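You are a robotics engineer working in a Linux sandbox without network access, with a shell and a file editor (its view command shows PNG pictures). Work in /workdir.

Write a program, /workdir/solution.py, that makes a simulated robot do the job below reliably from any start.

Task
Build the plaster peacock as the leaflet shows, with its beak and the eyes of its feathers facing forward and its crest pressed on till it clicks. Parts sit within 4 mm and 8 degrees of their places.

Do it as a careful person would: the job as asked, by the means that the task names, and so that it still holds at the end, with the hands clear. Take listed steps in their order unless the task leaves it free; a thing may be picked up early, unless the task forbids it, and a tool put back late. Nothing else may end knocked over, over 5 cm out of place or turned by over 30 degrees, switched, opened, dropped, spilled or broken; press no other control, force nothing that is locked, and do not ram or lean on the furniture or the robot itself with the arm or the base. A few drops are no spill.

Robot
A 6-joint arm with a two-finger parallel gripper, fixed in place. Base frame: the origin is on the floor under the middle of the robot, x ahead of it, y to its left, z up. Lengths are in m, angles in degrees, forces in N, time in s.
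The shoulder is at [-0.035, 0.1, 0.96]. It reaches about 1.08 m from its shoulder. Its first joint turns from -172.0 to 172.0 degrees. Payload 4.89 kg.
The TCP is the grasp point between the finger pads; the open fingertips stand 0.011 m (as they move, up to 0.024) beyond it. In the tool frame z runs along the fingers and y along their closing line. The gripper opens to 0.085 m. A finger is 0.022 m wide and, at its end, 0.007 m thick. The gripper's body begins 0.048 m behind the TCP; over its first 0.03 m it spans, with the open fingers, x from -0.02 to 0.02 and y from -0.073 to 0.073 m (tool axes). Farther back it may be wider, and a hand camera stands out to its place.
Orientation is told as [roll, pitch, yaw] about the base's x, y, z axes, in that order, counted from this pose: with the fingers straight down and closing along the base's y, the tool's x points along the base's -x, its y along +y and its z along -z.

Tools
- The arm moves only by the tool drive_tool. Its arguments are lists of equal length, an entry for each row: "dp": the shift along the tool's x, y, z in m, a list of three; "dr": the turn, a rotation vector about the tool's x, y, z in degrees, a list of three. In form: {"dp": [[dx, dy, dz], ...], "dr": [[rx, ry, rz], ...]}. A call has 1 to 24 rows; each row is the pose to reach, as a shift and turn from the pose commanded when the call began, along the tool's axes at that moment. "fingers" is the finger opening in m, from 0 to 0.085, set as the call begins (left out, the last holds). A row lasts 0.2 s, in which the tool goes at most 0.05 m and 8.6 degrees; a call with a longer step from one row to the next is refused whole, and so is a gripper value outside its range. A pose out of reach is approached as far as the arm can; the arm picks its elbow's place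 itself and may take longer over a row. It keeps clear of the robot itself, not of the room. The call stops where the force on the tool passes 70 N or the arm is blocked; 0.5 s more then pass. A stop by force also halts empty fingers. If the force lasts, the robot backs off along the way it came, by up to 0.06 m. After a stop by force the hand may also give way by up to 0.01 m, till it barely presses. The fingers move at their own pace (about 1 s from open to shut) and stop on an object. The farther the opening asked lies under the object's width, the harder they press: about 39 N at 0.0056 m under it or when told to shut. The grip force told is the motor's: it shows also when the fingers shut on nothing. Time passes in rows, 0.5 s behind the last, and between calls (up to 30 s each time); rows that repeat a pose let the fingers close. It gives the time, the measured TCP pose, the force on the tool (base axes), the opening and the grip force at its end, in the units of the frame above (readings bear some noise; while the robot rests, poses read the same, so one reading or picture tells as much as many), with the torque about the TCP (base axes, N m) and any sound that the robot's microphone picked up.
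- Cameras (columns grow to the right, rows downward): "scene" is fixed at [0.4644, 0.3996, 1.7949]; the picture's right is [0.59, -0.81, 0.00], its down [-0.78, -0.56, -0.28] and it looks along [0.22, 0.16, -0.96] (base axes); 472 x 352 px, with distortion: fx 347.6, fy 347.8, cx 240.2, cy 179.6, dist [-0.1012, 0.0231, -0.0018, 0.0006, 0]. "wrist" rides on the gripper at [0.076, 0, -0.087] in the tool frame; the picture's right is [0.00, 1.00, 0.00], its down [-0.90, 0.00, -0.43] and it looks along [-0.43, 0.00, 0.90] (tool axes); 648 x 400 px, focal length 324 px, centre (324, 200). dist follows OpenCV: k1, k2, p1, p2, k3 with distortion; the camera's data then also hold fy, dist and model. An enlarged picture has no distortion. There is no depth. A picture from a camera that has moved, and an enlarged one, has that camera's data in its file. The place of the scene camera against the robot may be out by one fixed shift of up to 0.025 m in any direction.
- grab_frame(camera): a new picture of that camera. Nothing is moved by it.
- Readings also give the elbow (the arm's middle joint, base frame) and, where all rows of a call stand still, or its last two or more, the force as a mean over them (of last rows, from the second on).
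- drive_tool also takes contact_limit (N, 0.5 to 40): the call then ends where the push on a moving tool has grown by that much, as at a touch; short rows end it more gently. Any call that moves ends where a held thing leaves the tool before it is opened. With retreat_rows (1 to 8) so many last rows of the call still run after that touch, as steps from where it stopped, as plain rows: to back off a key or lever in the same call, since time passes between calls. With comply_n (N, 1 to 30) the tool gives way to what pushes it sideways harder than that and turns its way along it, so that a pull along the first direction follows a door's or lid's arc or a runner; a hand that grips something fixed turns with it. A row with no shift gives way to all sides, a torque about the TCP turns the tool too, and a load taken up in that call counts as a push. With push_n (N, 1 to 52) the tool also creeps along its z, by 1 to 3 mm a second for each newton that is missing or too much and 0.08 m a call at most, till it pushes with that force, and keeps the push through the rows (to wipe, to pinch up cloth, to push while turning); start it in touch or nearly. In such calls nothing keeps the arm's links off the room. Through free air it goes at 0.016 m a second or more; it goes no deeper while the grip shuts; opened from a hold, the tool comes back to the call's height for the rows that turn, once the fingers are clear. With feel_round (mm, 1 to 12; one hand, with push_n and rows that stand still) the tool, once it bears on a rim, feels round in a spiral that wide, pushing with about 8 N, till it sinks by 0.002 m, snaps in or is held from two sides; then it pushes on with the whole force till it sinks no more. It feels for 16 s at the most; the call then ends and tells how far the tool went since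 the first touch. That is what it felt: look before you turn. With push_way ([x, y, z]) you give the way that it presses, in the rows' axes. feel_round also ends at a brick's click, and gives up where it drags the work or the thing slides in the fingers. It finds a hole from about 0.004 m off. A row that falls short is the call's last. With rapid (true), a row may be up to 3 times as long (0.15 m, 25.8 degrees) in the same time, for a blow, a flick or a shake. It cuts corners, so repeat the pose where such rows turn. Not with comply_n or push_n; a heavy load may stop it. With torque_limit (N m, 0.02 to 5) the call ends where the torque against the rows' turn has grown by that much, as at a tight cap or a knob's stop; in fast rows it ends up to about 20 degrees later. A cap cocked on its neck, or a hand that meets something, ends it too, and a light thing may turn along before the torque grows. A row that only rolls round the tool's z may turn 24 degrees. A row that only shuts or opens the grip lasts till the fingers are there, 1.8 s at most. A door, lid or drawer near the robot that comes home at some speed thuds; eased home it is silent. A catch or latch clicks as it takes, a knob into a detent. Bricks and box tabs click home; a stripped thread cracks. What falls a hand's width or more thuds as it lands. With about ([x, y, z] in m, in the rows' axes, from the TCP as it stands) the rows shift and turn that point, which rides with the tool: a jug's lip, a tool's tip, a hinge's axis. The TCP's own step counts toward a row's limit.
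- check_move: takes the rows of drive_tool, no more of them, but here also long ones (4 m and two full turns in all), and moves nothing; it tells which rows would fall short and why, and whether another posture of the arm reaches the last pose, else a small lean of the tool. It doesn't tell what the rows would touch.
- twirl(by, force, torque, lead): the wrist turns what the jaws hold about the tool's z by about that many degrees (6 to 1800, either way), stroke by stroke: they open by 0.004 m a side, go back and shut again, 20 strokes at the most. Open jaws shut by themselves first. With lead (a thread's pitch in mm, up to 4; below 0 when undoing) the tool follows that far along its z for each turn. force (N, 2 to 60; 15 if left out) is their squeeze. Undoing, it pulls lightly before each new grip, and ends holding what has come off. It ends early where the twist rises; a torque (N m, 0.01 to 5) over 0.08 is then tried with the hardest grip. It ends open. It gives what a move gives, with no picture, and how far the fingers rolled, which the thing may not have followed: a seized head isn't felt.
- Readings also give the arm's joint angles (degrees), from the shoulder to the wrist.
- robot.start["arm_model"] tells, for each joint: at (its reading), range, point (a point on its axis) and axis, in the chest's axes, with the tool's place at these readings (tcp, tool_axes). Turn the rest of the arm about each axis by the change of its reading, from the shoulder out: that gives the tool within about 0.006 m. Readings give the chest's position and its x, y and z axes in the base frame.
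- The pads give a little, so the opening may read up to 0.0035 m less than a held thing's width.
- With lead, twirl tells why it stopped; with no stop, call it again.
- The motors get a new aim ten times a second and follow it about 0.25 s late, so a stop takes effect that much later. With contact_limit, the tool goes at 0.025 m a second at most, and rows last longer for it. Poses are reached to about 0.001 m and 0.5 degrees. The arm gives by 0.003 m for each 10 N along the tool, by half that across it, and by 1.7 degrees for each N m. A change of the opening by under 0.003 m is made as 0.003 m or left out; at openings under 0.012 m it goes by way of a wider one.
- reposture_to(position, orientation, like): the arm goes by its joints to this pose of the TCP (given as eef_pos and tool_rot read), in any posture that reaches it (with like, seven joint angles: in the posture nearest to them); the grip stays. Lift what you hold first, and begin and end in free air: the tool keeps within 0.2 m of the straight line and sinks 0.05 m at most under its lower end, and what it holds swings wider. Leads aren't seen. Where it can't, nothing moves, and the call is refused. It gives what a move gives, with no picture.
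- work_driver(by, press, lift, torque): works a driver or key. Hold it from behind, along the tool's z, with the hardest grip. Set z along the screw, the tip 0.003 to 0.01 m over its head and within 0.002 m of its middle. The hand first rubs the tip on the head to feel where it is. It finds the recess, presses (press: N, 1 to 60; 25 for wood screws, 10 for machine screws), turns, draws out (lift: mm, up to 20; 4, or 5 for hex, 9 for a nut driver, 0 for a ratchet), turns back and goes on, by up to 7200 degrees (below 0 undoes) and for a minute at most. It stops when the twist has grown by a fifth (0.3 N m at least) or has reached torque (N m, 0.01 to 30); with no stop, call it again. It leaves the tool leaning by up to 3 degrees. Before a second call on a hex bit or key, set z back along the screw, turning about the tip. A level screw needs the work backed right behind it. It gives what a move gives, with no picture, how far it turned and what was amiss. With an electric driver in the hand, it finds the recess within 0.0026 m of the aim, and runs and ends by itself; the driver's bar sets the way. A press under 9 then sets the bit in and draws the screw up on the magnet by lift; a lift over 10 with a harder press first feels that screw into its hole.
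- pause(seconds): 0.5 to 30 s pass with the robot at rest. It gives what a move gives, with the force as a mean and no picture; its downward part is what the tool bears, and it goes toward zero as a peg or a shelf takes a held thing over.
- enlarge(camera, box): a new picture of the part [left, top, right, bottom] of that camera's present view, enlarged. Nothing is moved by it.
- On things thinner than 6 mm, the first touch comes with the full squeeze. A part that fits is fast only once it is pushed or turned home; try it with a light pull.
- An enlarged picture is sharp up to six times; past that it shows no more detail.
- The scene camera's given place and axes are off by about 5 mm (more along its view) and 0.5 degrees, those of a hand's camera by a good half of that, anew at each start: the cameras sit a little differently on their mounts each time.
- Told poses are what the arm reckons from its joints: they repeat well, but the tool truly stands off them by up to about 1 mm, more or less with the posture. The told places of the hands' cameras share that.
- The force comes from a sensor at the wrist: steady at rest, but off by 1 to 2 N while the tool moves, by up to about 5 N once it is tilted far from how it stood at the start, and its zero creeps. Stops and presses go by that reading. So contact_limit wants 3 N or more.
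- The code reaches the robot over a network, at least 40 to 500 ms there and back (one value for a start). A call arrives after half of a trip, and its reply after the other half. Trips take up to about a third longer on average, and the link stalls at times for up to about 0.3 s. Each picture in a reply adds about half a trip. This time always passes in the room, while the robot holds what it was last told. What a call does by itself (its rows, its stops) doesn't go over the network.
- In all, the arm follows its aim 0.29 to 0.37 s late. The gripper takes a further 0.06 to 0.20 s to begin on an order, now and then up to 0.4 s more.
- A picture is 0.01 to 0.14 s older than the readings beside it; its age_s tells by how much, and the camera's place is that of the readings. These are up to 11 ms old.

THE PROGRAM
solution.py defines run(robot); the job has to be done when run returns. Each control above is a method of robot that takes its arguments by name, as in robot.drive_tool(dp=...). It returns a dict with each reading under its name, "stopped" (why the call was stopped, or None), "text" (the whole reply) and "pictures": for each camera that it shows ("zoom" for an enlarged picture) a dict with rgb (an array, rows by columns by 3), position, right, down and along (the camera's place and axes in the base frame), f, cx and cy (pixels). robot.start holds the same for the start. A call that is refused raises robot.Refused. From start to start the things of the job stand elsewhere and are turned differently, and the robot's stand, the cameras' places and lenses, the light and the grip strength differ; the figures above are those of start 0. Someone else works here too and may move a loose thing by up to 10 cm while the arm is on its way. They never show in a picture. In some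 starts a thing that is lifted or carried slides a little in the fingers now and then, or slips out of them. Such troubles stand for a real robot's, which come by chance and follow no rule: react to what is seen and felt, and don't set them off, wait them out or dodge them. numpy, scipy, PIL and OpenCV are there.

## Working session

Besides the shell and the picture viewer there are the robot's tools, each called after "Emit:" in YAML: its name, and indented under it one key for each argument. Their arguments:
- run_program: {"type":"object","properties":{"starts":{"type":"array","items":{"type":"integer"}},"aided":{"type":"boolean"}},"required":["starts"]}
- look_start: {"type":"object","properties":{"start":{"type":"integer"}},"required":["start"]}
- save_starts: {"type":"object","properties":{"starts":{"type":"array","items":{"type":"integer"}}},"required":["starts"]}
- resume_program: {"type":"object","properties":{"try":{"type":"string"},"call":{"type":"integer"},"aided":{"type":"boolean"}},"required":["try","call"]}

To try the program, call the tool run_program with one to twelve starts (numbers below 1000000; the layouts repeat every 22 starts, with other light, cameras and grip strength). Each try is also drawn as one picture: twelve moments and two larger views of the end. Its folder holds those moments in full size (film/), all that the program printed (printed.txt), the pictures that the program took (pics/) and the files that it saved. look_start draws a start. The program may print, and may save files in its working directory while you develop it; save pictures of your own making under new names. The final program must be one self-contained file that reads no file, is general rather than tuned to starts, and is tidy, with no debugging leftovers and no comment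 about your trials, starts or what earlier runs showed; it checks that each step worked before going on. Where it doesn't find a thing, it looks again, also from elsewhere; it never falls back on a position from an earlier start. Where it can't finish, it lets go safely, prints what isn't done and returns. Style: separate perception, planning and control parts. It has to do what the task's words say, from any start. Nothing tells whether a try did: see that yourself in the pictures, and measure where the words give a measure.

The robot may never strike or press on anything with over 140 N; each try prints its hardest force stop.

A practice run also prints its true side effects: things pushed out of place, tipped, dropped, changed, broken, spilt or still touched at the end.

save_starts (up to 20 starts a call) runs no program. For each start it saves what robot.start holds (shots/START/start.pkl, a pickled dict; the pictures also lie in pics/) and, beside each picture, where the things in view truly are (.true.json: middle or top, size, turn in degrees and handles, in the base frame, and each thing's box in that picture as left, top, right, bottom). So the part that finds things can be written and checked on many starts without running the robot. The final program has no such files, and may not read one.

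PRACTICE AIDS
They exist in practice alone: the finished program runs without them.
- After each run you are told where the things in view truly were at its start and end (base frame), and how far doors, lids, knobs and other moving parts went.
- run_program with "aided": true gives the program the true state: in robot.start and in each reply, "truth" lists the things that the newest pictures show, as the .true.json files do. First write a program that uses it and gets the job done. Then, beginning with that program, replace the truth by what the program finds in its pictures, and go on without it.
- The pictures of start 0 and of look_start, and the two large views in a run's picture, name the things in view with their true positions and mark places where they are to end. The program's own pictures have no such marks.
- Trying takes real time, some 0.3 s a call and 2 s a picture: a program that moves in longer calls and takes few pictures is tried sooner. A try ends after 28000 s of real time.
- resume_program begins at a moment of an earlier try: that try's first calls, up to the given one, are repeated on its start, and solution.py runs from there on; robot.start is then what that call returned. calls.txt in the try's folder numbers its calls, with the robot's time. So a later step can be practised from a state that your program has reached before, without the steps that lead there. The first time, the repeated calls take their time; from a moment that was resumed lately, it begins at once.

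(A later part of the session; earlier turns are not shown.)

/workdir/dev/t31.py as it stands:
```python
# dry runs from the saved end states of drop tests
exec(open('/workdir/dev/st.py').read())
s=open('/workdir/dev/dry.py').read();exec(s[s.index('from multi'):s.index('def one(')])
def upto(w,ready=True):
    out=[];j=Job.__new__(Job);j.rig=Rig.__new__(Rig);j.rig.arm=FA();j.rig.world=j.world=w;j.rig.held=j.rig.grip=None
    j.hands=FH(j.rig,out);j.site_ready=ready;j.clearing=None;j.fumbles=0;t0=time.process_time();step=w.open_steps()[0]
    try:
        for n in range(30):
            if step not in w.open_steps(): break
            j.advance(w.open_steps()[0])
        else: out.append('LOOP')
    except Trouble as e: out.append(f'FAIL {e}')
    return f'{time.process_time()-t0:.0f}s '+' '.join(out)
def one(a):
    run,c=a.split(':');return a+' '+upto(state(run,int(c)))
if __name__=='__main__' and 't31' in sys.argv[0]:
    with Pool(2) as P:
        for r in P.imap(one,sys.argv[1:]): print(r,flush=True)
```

```bash
cd /workdir && wc -l src/*.py && ls dev && cat dev/t32.py && cat dev/mk.py
```

```text
   177 src/a_geometry.py
   240 src/b_kit.py
   254 src/c1_fit.py
    83 src/c2_world.py
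   370 src/c3_find.py
   211 src/d1_motion.py
   400 src/d2_grips.py
    82 src/e_control.py
    59 src/f_rig.py
   201 src/g_scout.py
   182 src/h_hands.py
   134 src/i_job.py
  2393 total
D.pkl
brief.py
cal3.pkl
colors.py
debug.py
dims.py
draw.py
drops.py
dry.py
ed.py
exp1.py
exp2.py
exp3.py
exp4.py
exp5.py
exp_common.py
holds.py
jumps.py
k.py
lg.sh
lib0.py
load.py
meas1.py
meas2.py
meas3.py
meas4.py
mk.py
model.py
refine.py
res.py
show.py
show2.py
showlog.py
slab.py
st.py
sub.py
t1.py
t10.py
t11.py
t12.py
t13.py
t14.py
t15.py
t16.py
t17.py
t18.py
t2.py
t20.py
t21.py
t22.py
t23.py
t24.py
t25.py
t26.py
t27.py
t28.py
t29.py
t3.py
t30.py
t31.py
t32.py
t4.py
t5.py
t6.py
t7.py
t8.py
t9.py
truthworld.py
viz.py
# dry recovery from random fallen poses
exec(open('/workdir/dev/t31.py').read())
RUNS=[d[5:] for d in sorted(glob.glob('runs/03[23]_*'))]
def sample(seed,names):
    rng=np.random.default_rng(seed)
    while True:
        run=RUNS[rng.integers(len(RUNS))];S=pickle.load(open(f'runs/{run}/states.pkl','rb'));c=list(S)[rng.integers(len(S))]
        if not S[c][-1]: continue
        w=state(run,c);step=w.open_steps()[0]
        if step.kind.name not in names or not w.spares(step): continue
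        t=w.spares(step)[0];pl=w.one_of(PLINTH);goal=moved(w.one_of(step.host).pose@w.open_places(step)[0],t.kind.centre);room=Room(w.without(t),w.level)
        for _ in range(50):
            at=t.middle+(goal-t.middle)*rng.random()+rng.normal(0,.045,3);rest=t.kind.rests[rng.integers(1,3 if t.kind.name=='feather' and rng.random()<.7 else len(t.kind.rests))]
            l=moved(inverse(pl.pose),at);up=(abs(l[0])/.098)**3+(abs(l[1])/.07)**3<1
            if not up and any((abs(moved(inverse(b.pose),at)[:2])<(.12,.035)).all() for b in w.all_of(BLOCK)): continue
            pose=standing(at[0],at[1],w.level+.023*up,rng.random()*360)@rest
            if room.round_thing(t.kind,shift(z=3*MM*up)@pose)>2.5*MM and w.table.look_up(w.table.usable,at):
                t.pose,t.seat=pose,None;return w,f'{seed} {run[4:]}:{c} {"ON PLINTH" if up else ""}'
def one(seed):
    w,n=sample(seed,sys.argv[1].split(','));im=top(w,n);r=upto(w);return n+' '+r,im
if 't32' in sys.argv[0]:
  with Pool(2) as P:
    bad=[];n=0
    for r,im in P.imap(one,range(int(sys.argv[2]),int(sys.argv[3])) if len(sys.argv)==4 and ',' not in sys.argv[2] else map(int,sys.argv[2].split(','))):
        n+=1
        if 'FAIL' in r or 'LOOP' in r or r.count('REST')>3: print(r,flush=True)
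        if 'FAIL' in r or 'LOOP' in r: bad.append(im)
  print(len(bad),'of',n)
  if bad: bad=(bad+[bad[0]*0]*12)[:12];cv2.imwrite('m0.png',np.vstack([np.hstack(bad[i:i+4]) for i in(0,4,8) if bad[i].any()]))
import sys,glob
src=''.join(open(f).read() for f in sorted(glob.glob('/workdir/src/*.py'))+sys.argv[1:])
open('/workdir/solution.py','w').write(src)
```

```bash
cd /workdir && cat src/i_job.py src/d2_grips.py
```

```text
# ============================================================================
# The job: the leaflet's steps
# ============================================================================

@contextlib.contextmanager
def reported():
    try:
        yield
    except Trouble as trouble:
        print(f"Trouble: {trouble}.")


class Job:
    """Does what the state of the build calls for next; after any trouble it looks at everything anew."""

    MOST_ACTIONS, MOST_TROUBLES = 90, 14

    def __init__(self, robot):
        self.scene, self.rig = robot.start["pictures"]["scene"], Rig(robot)
        self.world, self.scout = self.rig.world, Scout(self.rig)
        self.hands = Hands(self.rig, self.scout)
        self.site_ready, self.clearing, self.fumbles = False, None, 0

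    def build(self):
        """Tells whether the peacock stands finished and has been looked over."""
        troubles, informed = 0, False
        for _ in range(self.MOST_ACTIONS):
            try:
                if not informed:
                    self.take_stock()
                    informed = True
                if self.world.open_steps():
                    self.advance(self.world.open_steps()[0])
                    continue
                if not self.rig.arm.clicked:
                    self.hands.press(self.world.one_of(CREST))
                self.scout.inspect(self.world.riders(self.world.one_of(PLINTH)))
                if not self.world.open_steps():
                    return True
                informed = not self.scout.missing()
            except Trouble as trouble:
                print(f"Trouble: {trouble}.")
                troubles, informed = troubles + 1, False
                self.fumbles += bool(self.rig.held)
                if troubles > self.MOST_TROUBLES:
                    break
        return False

    def take_stock(self):
        plinth = self.world.one_of(PLINTH)
        if plinth:
            self.scout.locate_plinth()
            if self.world.riders(plinth):
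                self.scout.inspect(self.world.riders(plinth))
        else:
            self.scout.first_look(self.scene)
        self.scout.survey()
        self.site_ready = False

    def advance(self, step):
        """Does one thing toward a step."""
        world, held = self.world, self.rig.held
        seats = [Seat(world.one_of(step.host), place, step.depth) for place in world.open_places(step)]
        keep_free = peacock_at(world.one_of(PLINTH).pose)
        if not held:
            self.clearing, self.fumbles = None, 0
            if self.site_ready:
                self.fetch(step, seats, keep_free)
            else:
                self.prepare_site()
        elif self.fumbles > 2:
            self.hands.lay_down(keep_free)
        elif self.clearing or self.fumbles == 2 or held.kind is not step.kind:
            self.hands.put((), self.clearing or keep_free)
        else:
            self.hands.put([seat for seat in seats if world.vacant(seat.pose)], keep_free)

    def prepare_site(self):
        """Slides the plinth to where the arm reaches all its seats, after clearing away what is in the way."""
        slide = plan_slide(self.world)
        stranded = not slide and stranded_parts(self.world)
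        if stranded:
            self.clear_away(stranded, peacock_at(self.world.one_of(PLINTH).pose))
        elif not slide:
            self.site_ready = True
        elif slide.blockers:
            self.clear_away(slide.blockers, [Thing(PLINTH, pose) for pose in slide.poses] + peacock_at(slide.poses[-1]))
        else:
            self.hands.slide_plinth(slide.grip, slide.poses)

    def clear_away(self, blockers, keep_free):
        movable = [thing for thing in blockers if Transfer(self.world, thing, (), keep_free).pick()]
        self.hands.take((movable or blockers)[0], (), keep_free)
        self.clearing = keep_free

    def fetch(self, step, seats, keep_free):
        """Takes up the best part for a step, or else something that keeps the hand from it."""
        world, spares = self.world, self.world.spares(step)
        if not spares:
            raise Trouble(f"no {Thing(step.kind, None)} is to be seen")
        for thing in spares:
            if world.riders(thing):
                return self.clear_away(world.riders(thing)[-1:], keep_free)
        choices = []
        for thing in spares:
            vacant = [seat for seat in seats if world.vacant(seat.pose, thing)]
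            pick = Transfer(world, thing, vacant, keep_free).pick(self.hands.failed_grips)
            choices += [((not thing.seat, -pick.detours, pick.merit), thing, vacant)] if pick else []
        if choices:
            _, thing, vacant = max(choices, key=lambda choice: choice[0])
            return self.hands.take(thing, vacant, keep_free)
        blockers = blockers_of(world, spares[0], seats, keep_free)
        if not blockers:
            raise NoWay(f"there is no way to bring the {spares[0]} to its place")
        return self.clear_away(blockers, keep_free + spares)

    def withdraw(self):
        """Puts down what is still held and takes the hand up and away."""
        for way in (functools.partial(self.hands.put, ()), self.hands.lay_down, self.hands.lay_down):
            with reported():
                if self.rig.held:
                    way([])
        with reported():
            next(self.rig.views(overviews(self.scout.azimuth, self.world.level)), None)


def run(robot):
    job = Job(robot)
    done = job.build()
    job.withdraw()
    left = [str(Thing(step.kind, None)) for step in job.world.open_steps()]
    print("The peacock is built." if done else f"Not done: {', '.join(left) or 'the last check'}.")


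# ============================================================================
# Planning: grips, and how to bring a part to its seat
# ============================================================================

STAND_OFF = 55 * MM
HOVER, AIM = 25 * MM, 7 * MM


class Grip:
    """The tool's pose in a thing's frame, the thing's width between the pads, and where they touch it (tool frame)."""

    def __init__(self, kind, tool, width, touch, cost):
        self.kind, self.tool, self.width, self.touch, self.cost = kind, tool, width, touch, cost
        self.opening, self.plan = min(width + 22 * MM, WIDEST), self

    def with_tool(self, tool):
        """The same grip as it has turned out in the hand."""
        grip = Grip(self.kind, tool, self.width, self.touch, self.cost)
        grip.plan = self.plan
        return grip

    def shows_peg(self):
        """Whether the camera has a good view of the thing's peg, if it has one."""
        camera = (self.tool @ CAMERA)[:3, 3]
        to_peg = unit(camera * (1, 1, 0)) * 3.5 * MM + UP * 2 * MM - camera
        depth = min(piece.ray_depths(camera, unit(to_peg)[None])[0] for piece in self.kind.pieces)
        in_view = unit(to_peg) @ (self.tool @ CAMERA)[:3, 2] > 0.92
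        return not self.kind.pegged or (in_view and depth > np.linalg.norm(to_peg) - 12 * MM)

    def can_aim(self, room, pose, depth, margin=4 * MM):
        """Whether the camera can watch the thing's peg, if it has one, enter a seat."""
        eye = (pose @ shift(z=depth + AIM) @ self.tool @ CAMERA)[:3, 3]
        rim = unit((self.tool @ CAMERA)[:3, 3] * (1, 1, 0)) * 4 * MM + UP * (depth + AIM / 2)
        return not self.kind.pegged or (self.shows_peg and not room.hides(moved(pose, rim), eye, margin))

    def poses(self, pose, way_out):
        """Tool poses at a thing: gripping it, backed off from it, and drawing it out."""
        tool = pose @ self.tool
        return [tool, rigid(position=way_out) @ tool, tool @ shift(z=-STAND_OFF),
                rigid(position=way_out / 2) @ tool, tool @ shift(z=-STAND_OFF / 2)]

    def clearances(self, room, poses):
        yield room.round_hand(poses[0], self.width)
        for tool in poses:
            yield room.round_hand(tool, self.opening)


@functools.lru_cache(maxsize=None)
def grips_of(kind):
    """All grips in which the pads close squarely on a pinch and nothing else of the hand touches."""
    grips = []
    for pinch, side in itertools.product(kind.pinches, (1, -1)):
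        line = side * np.array(pinch.line, float)
        down = unit(line * line[2] - UP)
        base = rigid(np.c_[np.cross(line, down), line, down], np.array(pinch.middle) * MM)
        for angle, (rank, (x, z)) in itertools.product(range(-180, 180, 10), enumerate(pinch.spots)):
            tool = base @ turn("y", angle) @ shift(-x * MM, 0, -z * MM)
            local = moved(inverse(tool), kind.skin)
            between_pads = local[(abs(local[:, 0]) < 11 * MM) & (abs(local[:, 2] - 4 * MM) < 19 * MM), 1]
            width, offset = np.ptp(between_pads), (between_pads.max() + between_pads.min()) / 2
            cost = pinch.cost + 0.1 * rank + 0.6 * min(abs(angle) / 45, 2) ** 2
            grip = Grip(kind, tool @ shift(y=offset), width, shift(x * MM, 0, z * MM), cost)
            local = local - (0, offset, 0)
            passing = np.vstack([local + UP * back for back in (0, 0.02, 0.04)])
            if (abs(offset) < 2 * MM and width < WIDEST - 10 * MM
                    and box_distances(local, hand_boxes(round(width, 3))[:, 2:]).min() > 1.5 * MM
                    and box_distances(passing, hand_boxes(round(grip.opening, 3))).min() > 4 * MM):
                grips.append(grip)
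    return sorted(grips, key=lambda grip: grip.cost)


class Stop:
    """A pose in which a thing rests, on the table or in a seat."""

    def __init__(self, pose, seat=None, cost=0.0):
        self.pose, self.seat, self.cost = pose, seat, cost
        self.way_out = pose[:3, 2] * (seat.depth + HOVER) if seat else UP * 1.5 * HOVER


def berth_merit(room, grip, pose, way_out, least, slack=0.0):
    """How well the arm can grip a thing at a pose and draw it out; None if it keeps less than `least` off things."""
    downward = -pose[2, :3] @ grip.tool[:3, 2]
    if downward < 0.4 or room.over_table(pose @ grip.tool, grip.width) < least:
        return None
    poses = grip.poses(pose, way_out)
    postures = list(itertools.takewhile(lambda joints: joints is not None, (joints_for(p, slack) for p in poses)))
    if len(postures) < len(poses) or np.ptp(postures, axis=0).max() > 60:
        return None
    free = AMPLE
    for clearance in itertools.chain(grip.clearances(room, poses), map(room.round_arm, poses[:3], postures)):
        free = min(free, clearance)
        if free < least:
            return None
    return min(free / (12 * MM), 1) + min(np.min(postures, axis=0)[2], 36) / 40 + downward


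Pick = namedtuple("Pick", "detours merit grip pose")
Slide = namedtuple("Slide", "grip poses blockers")


class Transfer:
    """Ways to bring a thing to one of the seats, if need be by putting it down and gripping it anew.

    Without seats the goal is any rest that keeps away from the things in `keep_free`.
    """

    def __init__(self, world, thing, seats=(), keep_free=()):
        self.world, self.thing, self.keep_free = world, thing, list(keep_free)
        self.fallen = lean(thing.pose[:3, 2]) > 45
        self.room, self.berths = Room(world.without(thing), world.level), {}
        self.later_room = Room(world.without(thing) + self.keep_free, world.level)
        self.goals = [Stop(seat.pose, seat) for seat in seats] or self.rests

    def berth(self, grip, stop, taking=False):
        """The merit of a grip at a stop and the thing's pose there, or None."""
        if (grip, stop) not in self.berths:
            self.berths[grip, stop] = max(self._berths(grip, stop, taking), key=lambda berth: berth[0], default=None)
        return self.berths[grip, stop]

    def _berths(self, grip, stop, taking):
        """The grip that the hand has, and one on a fallen thing, may come nearer to other things than the rest."""
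        least, slack = (4 * MM, 0) if grip is grip.plan else (2 * MM, 3)
        if taking and not stop.seat and not self.world.stands(self.thing):
            least = MM
        if stop.seat and not taking and (stop.seat.host.kind is PLINTH and grip.cost > 1.9
                                         or not grip.plan.can_aim(self.room, stop.pose, stop.seat.depth, least)):
            return
        room = self.room if taking or stop.seat else self.later_room
        for pose in grip.kind.spun(stop.pose):
            merit = berth_merit(room, grip, pose, stop.way_out, least, slack)
            if merit is not None:
                yield merit - stop.cost, pose

    def rests(self):
        """Where the thing can be put down for a while: upright, or else lying if it is not upright now."""
        kind, world = self.thing.kind, self.world
        upright, *lying = kind.rests
        poses = [(turn("z", yaw) @ rest, 1) for rest in lying for yaw in range(0, 360, 30) if self.fallen]
        if kind.name == "feather":
            stops = [Stop(seat.pose, seat) for seat in block_seats(world.things) if world.vacant(seat.pose, self.thing)]
        else:
            stops, poses = [], poses + [(turn("z", yaw) @ upright, 0) for yaw in range(0, 30 if kind.turned else 360, 30)]
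        spots = free_spots(world, self.thing, self.keep_free) if poses else []
        return stops + [Stop(shift(x, y, world.level) @ pose, cost=cost + more) for x, y, cost in spots
                        for pose, more in poses]

    def stages(self):
        """The goals, then the rests that are one grip away from these, and so on."""
        stops = self.goals
        for _ in range(4 if self.fallen else 2):
            yield stops
            onward = (grip for grip in grips_of(self.thing.kind) if any(self.berth(grip, stop) for stop in stops))
            onward = list(itertools.islice(onward, 12 if stops is self.goals and not self.fallen else None))
            stops = [rest for rest in self.rests if any(self.berth(grip, rest) for grip in onward)]
        yield stops

    def best(self, offers):
        """From (merit, grip) pairs the best that leads on: how many rests it needs, its merit, grip and stop."""
        for detours, stops in enumerate(self.stages()):
            options = []
            for merit, grip in sorted(offers, key=lambda offer: -offer[0]):
                berths = [(berth, stop) for stop in stops if (berth := self.berth(grip, stop))]
                if berths:
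                    (there, pose), stop = max(berths, key=lambda pair: pair[0][0])
                    options.append((detours, merit + there, grip, Stop(pose, stop.seat)))
                if len(options) == 8:
                    break
            if options:
                return max(options, key=lambda option: option[1])
        return None

    def pick(self, avoid=()):
        """The best way from where the thing lies: rests needed, merit, grip, and the thing's pose for that grip."""
        here = Stop(self.thing.pose, self.thing.seat)
        offers = [(berth[0] - grip.cost - sum(grip is bad for bad in avoid), grip) for grip in grips_of(self.thing.kind)
                  if (berth := self.berth(grip, here, taking=True))]
        best = self.best(offers)
        return best and Pick(*best[:3], self.berth(best[2], here, taking=True)[1])

    def drop(self, grip):
        """The stop to bring the thing to in the grip that it has; any rest where none leads on."""
        best = self.best([(0, grip)]) or Transfer(self.world, self.thing, (), self.keep_free).best([(0, grip)])
        return best and best[3]


def plan_press(world, crest):
    """How to set the shut fingertips on top of the crest, as upright as can be."""
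    room = Room(world.without(crest), world.level)
    for tilt in (0, 10, 20):
        options = []
        for spin, side in itertools.product(range(0, 360, 15), (1, -1)):
            tool = standing(0, 0, CREST.corners[-1, 2], spin) @ turn("y", 180 + side * tilt) @ shift(z=-fingertip(0))
            grip = Grip(CREST, tool, 0.0, np.eye(4), 0.0)
            merit = berth_merit(room, grip, crest.pose, UP * HOVER, 4 * MM)
            options += [] if merit is None else [(merit, grip)]
        if options:
            return max(options, key=lambda option: option[0])[1]
    raise NoWay("there is no way to press the crest")


def blockers_of(world, thing, seats, keep_free):
    """The loose parts without any one of which the thing could be brought to one of the seats."""
    blockers = []
    for other in world.without(thing):
        if other.kind.pinches and other.kind is not PLINTH and not world.built_in(other):
            emptier = copy.copy(world)
            emptier.things = world.without(other)
            blockers += [other] if Transfer(emptier, thing, seats, keep_free).pick() else []
    return blockers


def stranded_parts(world):
    """The small parts that can be taken up now, but not once the steps before theirs are done."""
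    site, built, stranded = world.one_of(PLINTH).pose, [], []
    for step, part in finished_layout():
        thing = next(iter(world.spares(step)), None)
        if thing and thing.kind.name != "feather" and not thing.seat:
            gone = {other.kind for other in built}
            room = Room([other for other in world.without(thing) if other.kind not in gone] + built, world.level)
            if not any(berth_merit(room, grip, pose, UP * HOVER, 7 * MM, -3) is not None
                       for grip in grips_of(thing.kind) for pose in thing.kind.spun(thing.pose)):
                stranded += [thing] if Transfer(world, thing, (), peacock_at(site)).pick() else []
        built.append(Thing(part.kind, site @ part.pose))
    return stranded


def free_spots(world, thing, keep_free, count=3):
    """Roomy places on the table within easy reach: x, y and a cost."""
    room = world.table.room(world.without(thing) + keep_free)
    places = world.table.places().reshape(-1, 2)
    reach = np.linalg.norm(places - SHOULDER[:2], axis=1)
    costs = (12 * np.maximum(0.11 - room.ravel(), 0) + 8 * np.maximum(abs(reach - 0.66) - 0.14, 0)
             + 0.5 * np.linalg.norm(places - thing.middle[:2], axis=1))
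    costs[room.ravel() < thing.kind.radius + 10 * MM] = np.inf
    spots = []
    while len(spots) < count and np.isfinite(costs.min()):
        spots.append((*places[costs.argmin()], costs.min()))
        costs[np.linalg.norm(places - spots[-1][:2], axis=1) < 0.12] = np.inf
    return spots


# ============================================================================
# Planning: where the plinth has to stand for the arm to reach all its seats
# ============================================================================

def finished_layout():
    """All parts with their poses on the plinth, in the order of the steps."""
    poses, layout = {PLINTH: np.eye(4)}, []
    for step in STEPS:
        for place in step.places:
            poses[step.kind] = poses[step.host] @ place
            layout.append((step, Thing(step.kind, poses[step.kind])))
    return layout


def peacock_at(site):
    """The plinth and all its parts, as they would stand at a site."""
    return [Thing(PLINTH, site)] + [Thing(part.kind, site @ part.pose) for _, part in finished_layout()]


@functools.lru_cache(maxsize=None)
def seat_grips(index):
    """Good grips for a part of the finished layout that keep the hand off the earlier parts, with the part's pose."""
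    layout = finished_layout()
    step, part = layout[index]
    earlier = [other for at, (its, other) in enumerate(layout) if at < index or (at > index and its is step)]
    room, found = Room(earlier + [Thing(PLINTH, np.eye(4))], 0.0), []
    for grip, pose in itertools.product(grips_of(step.kind), step.kind.spun(part.pose)[::2]):
        poses = grip.poses(pose, pose[:3, 2] * (step.depth + HOVER))
        if grip.cost < 0.5 and grip.can_aim(room, pose, step.depth) and poses[0][2, 2] < -0.4 and all(
                clearance > 5 * MM for clearance in grip.clearances(room, poses)):
            found.append((grip, pose))
    return found[:24]


class Site:
    """Tells whether the rest of the peacock can be built with the plinth at a pose, and how to slide it there."""

    STRIDE, SWING, SPAN = 15 * MM, 10, 16

    def __init__(self, world, ignored=()):
        self.world, self.plinth = world, world.one_of(PLINTH)
        self.loose = [thing for thing in world.without(self.plinth, *ignored) if not world.built_in(thing)]
        self.tasks = []
        for index, (step, _) in enumerate(finished_layout()):
            if world.open_places(step):
                gone = {part.kind for _, part in finished_layout()[:index + 1]}
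                gone -= {step.kind} if len(world.open_places(step)) > 1 else set()
                around = [thing for thing in self.loose if thing.kind not in gone]
                self.tasks.append((index, step, Room(around, world.level)))

    def serves(self, site, least, slack):
        for task in list(self.tasks):
            index, step, room = task
            options = [(grip, site @ pose) for grip, pose in seat_grips(index)]
            pose = options[0][1]
            way_out = pose[:3, 2] * (step.depth + HOVER)
            if (all(berth_merit(room, grip, at, way_out, least, slack) is None for grip, at in options) or
                    min(room.round_thing(step.kind, at) for at in (pose, rigid(position=way_out) @ pose)) < least):
                self.tasks.sort(key=lambda other: other is not task)
                return False
        return True

    def slide(self, least, slack, longest):
        """The grip and the plinth's poses on the shortest slide to a place that serves, or None."""
        table, start = self.world.table, self.plinth.pose
        if self.serves(start, least, slack):
            return None, [start]
        room, rim = table.room(self.loose), PLINTH.pieces[2].points
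        rim = rim[rim[:, 2] == 0]

        def pose_of(state):
            return standing(*(start[:3, 3] + (state[0] * self.STRIDE, state[1] * self.STRIDE, 0)),
                            heading(start[:, 0]) + state[2] * self.SWING)

        def clearance(state):
            return table.look_up(room, moved(pose_of(state), rim)).min()

        shifts, swings = np.arange(-self.SPAN, self.SPAN + 1), np.arange(-18, 19)
        offsets = np.stack(np.meshgrid(shifts, shifts, indexing="ij"), -1)[:, :, None] * self.STRIDE
        free = np.stack([table.look_up(room, moved(pose_of((0, 0, swing)), rim)[:, :2] + offsets).min(-1)
                         for swing in swings], -1)
        margin = min(9 * MM, clearance((0, 0, 0)) - MM)
        states = np.stack(np.meshgrid(shifts, shifts, swings, indexing="ij"), -1).reshape(-1, 3)
        lengths, parents = shortest_ways(free > margin, 1 + 60 * np.maximum(AMPLE - free, 0), len(states) // 2)
        around, built = Room(self.loose, self.world.level), self.world.riders(self.plinth)
        riders = [(thing.kind, inverse(start) @ thing.pose) for thing in built]
        grips = [grip for grip in grips_of(PLINTH)
                 if berth_merit(Room(built, self.world.level), grip, start, UP * MM, 4 * MM, 30) is not None]
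        for node in np.argsort(lengths):
            if lengths[node] * self.STRIDE > longest or not grips:
                return None
            if node == len(states) // 2 or states[node, :2].sum() % 2 or free.flat[node] < 9 * MM:
                continue
            if self.serves(pose_of(states[node]), least, slack):
                way = [node]
                while parents[way[0]] >= 0:
                    way.insert(0, parents[way[0]])
                poses = [pose_of(state) for state in straightened(
                    states[way], lambda state: clearance(state) >= min(free.flat[way].min(), 15 * MM) - 0.5 * MM)]
                if all(around.round_thing(kind, pose @ place) > 8 * MM for pose in poses for kind, place in riders):
                    grip = next((grip for grip in grips if can_slide(around, grip, poses)), None)
                    if grip:
                        return grip, poses
        return None


def shortest_ways(open_cells, weights, source):
    """Dijkstra's lengths and parents over the open cells of a grid."""
    numbers = np.arange(open_cells.size).reshape(open_cells.shape)
    padded = np.pad(np.where(open_cells, numbers, -1), 1, constant_values=-1)
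    links = []
    for step in itertools.product((-1, 0, 1), repeat=3):
        others = np.roll(padded, step, (0, 1, 2))[1:-1, 1:-1, 1:-1]
        linked = open_cells & (others >= 0) & any(step)
        links.append((weights[linked] * np.linalg.norm(step), others[linked], numbers[linked]))
    costs, sources, targets = map(np.concatenate, zip(*links))
    return dijkstra(coo_matrix((costs, (sources, targets)), (numbers.size,) * 2).tocsr(),
                    indices=source, return_predecessors=True)


def straightened(way, allowed):
    """States half a cell apart along a way through a grid, with its corners cut where that is allowed."""
    states, at = [way[0]], 0
    while at < len(way) - 1:
        for to in range(len(way) - 1, at, -1):
            line = np.linspace(way[at], way[to], 2 * abs(way[to] - way[at]).max() + 1)[1:]
            if to == at + 1 or all(map(allowed, line)):
                break
        states.extend(line)
        at = to
    return states


def can_slide(room, grip, poses):
    tools = [pose @ grip.tool for pose in poses]
    if any(berth_merit(room, grip, pose, UP * 5 * MM, 6 * MM) is None for pose in (poses[0], poses[-1])):
        return False
    postures = [joints_for(tool) for tool in tools]
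    return (all(joints is not None for joints in postures) and abs(np.diff(postures, axis=0)).max() < 30
            and all(room.round_robot(joints, grip.width) > 5 * MM for joints in postures)
            and Room([], room.level).round_hand(tools[0], grip.opening) > 5 * MM)


def plan_slide(world):
    """The grip, the plinth's poses on its way, and the parts to clear away first; None if all can or must stay."""
    if Site(world).serves(world.one_of(PLINTH).pose, 6 * MM, 0):
        return None
    small = [thing for thing in world.things if thing.kind in (BODY, NECK, CREST) and not thing.seat]
    for least, slack, longest in ((11 * MM, -6, 0.3), (8 * MM, -2, 0.7)):
        for count in range(len(small) + 1):
            for ignored in itertools.combinations(small, count):
                slide = Site(world, ignored).slide(least, slack, longest)
                if slide:
                    return Slide(*slide, list(ignored))
    return None
```

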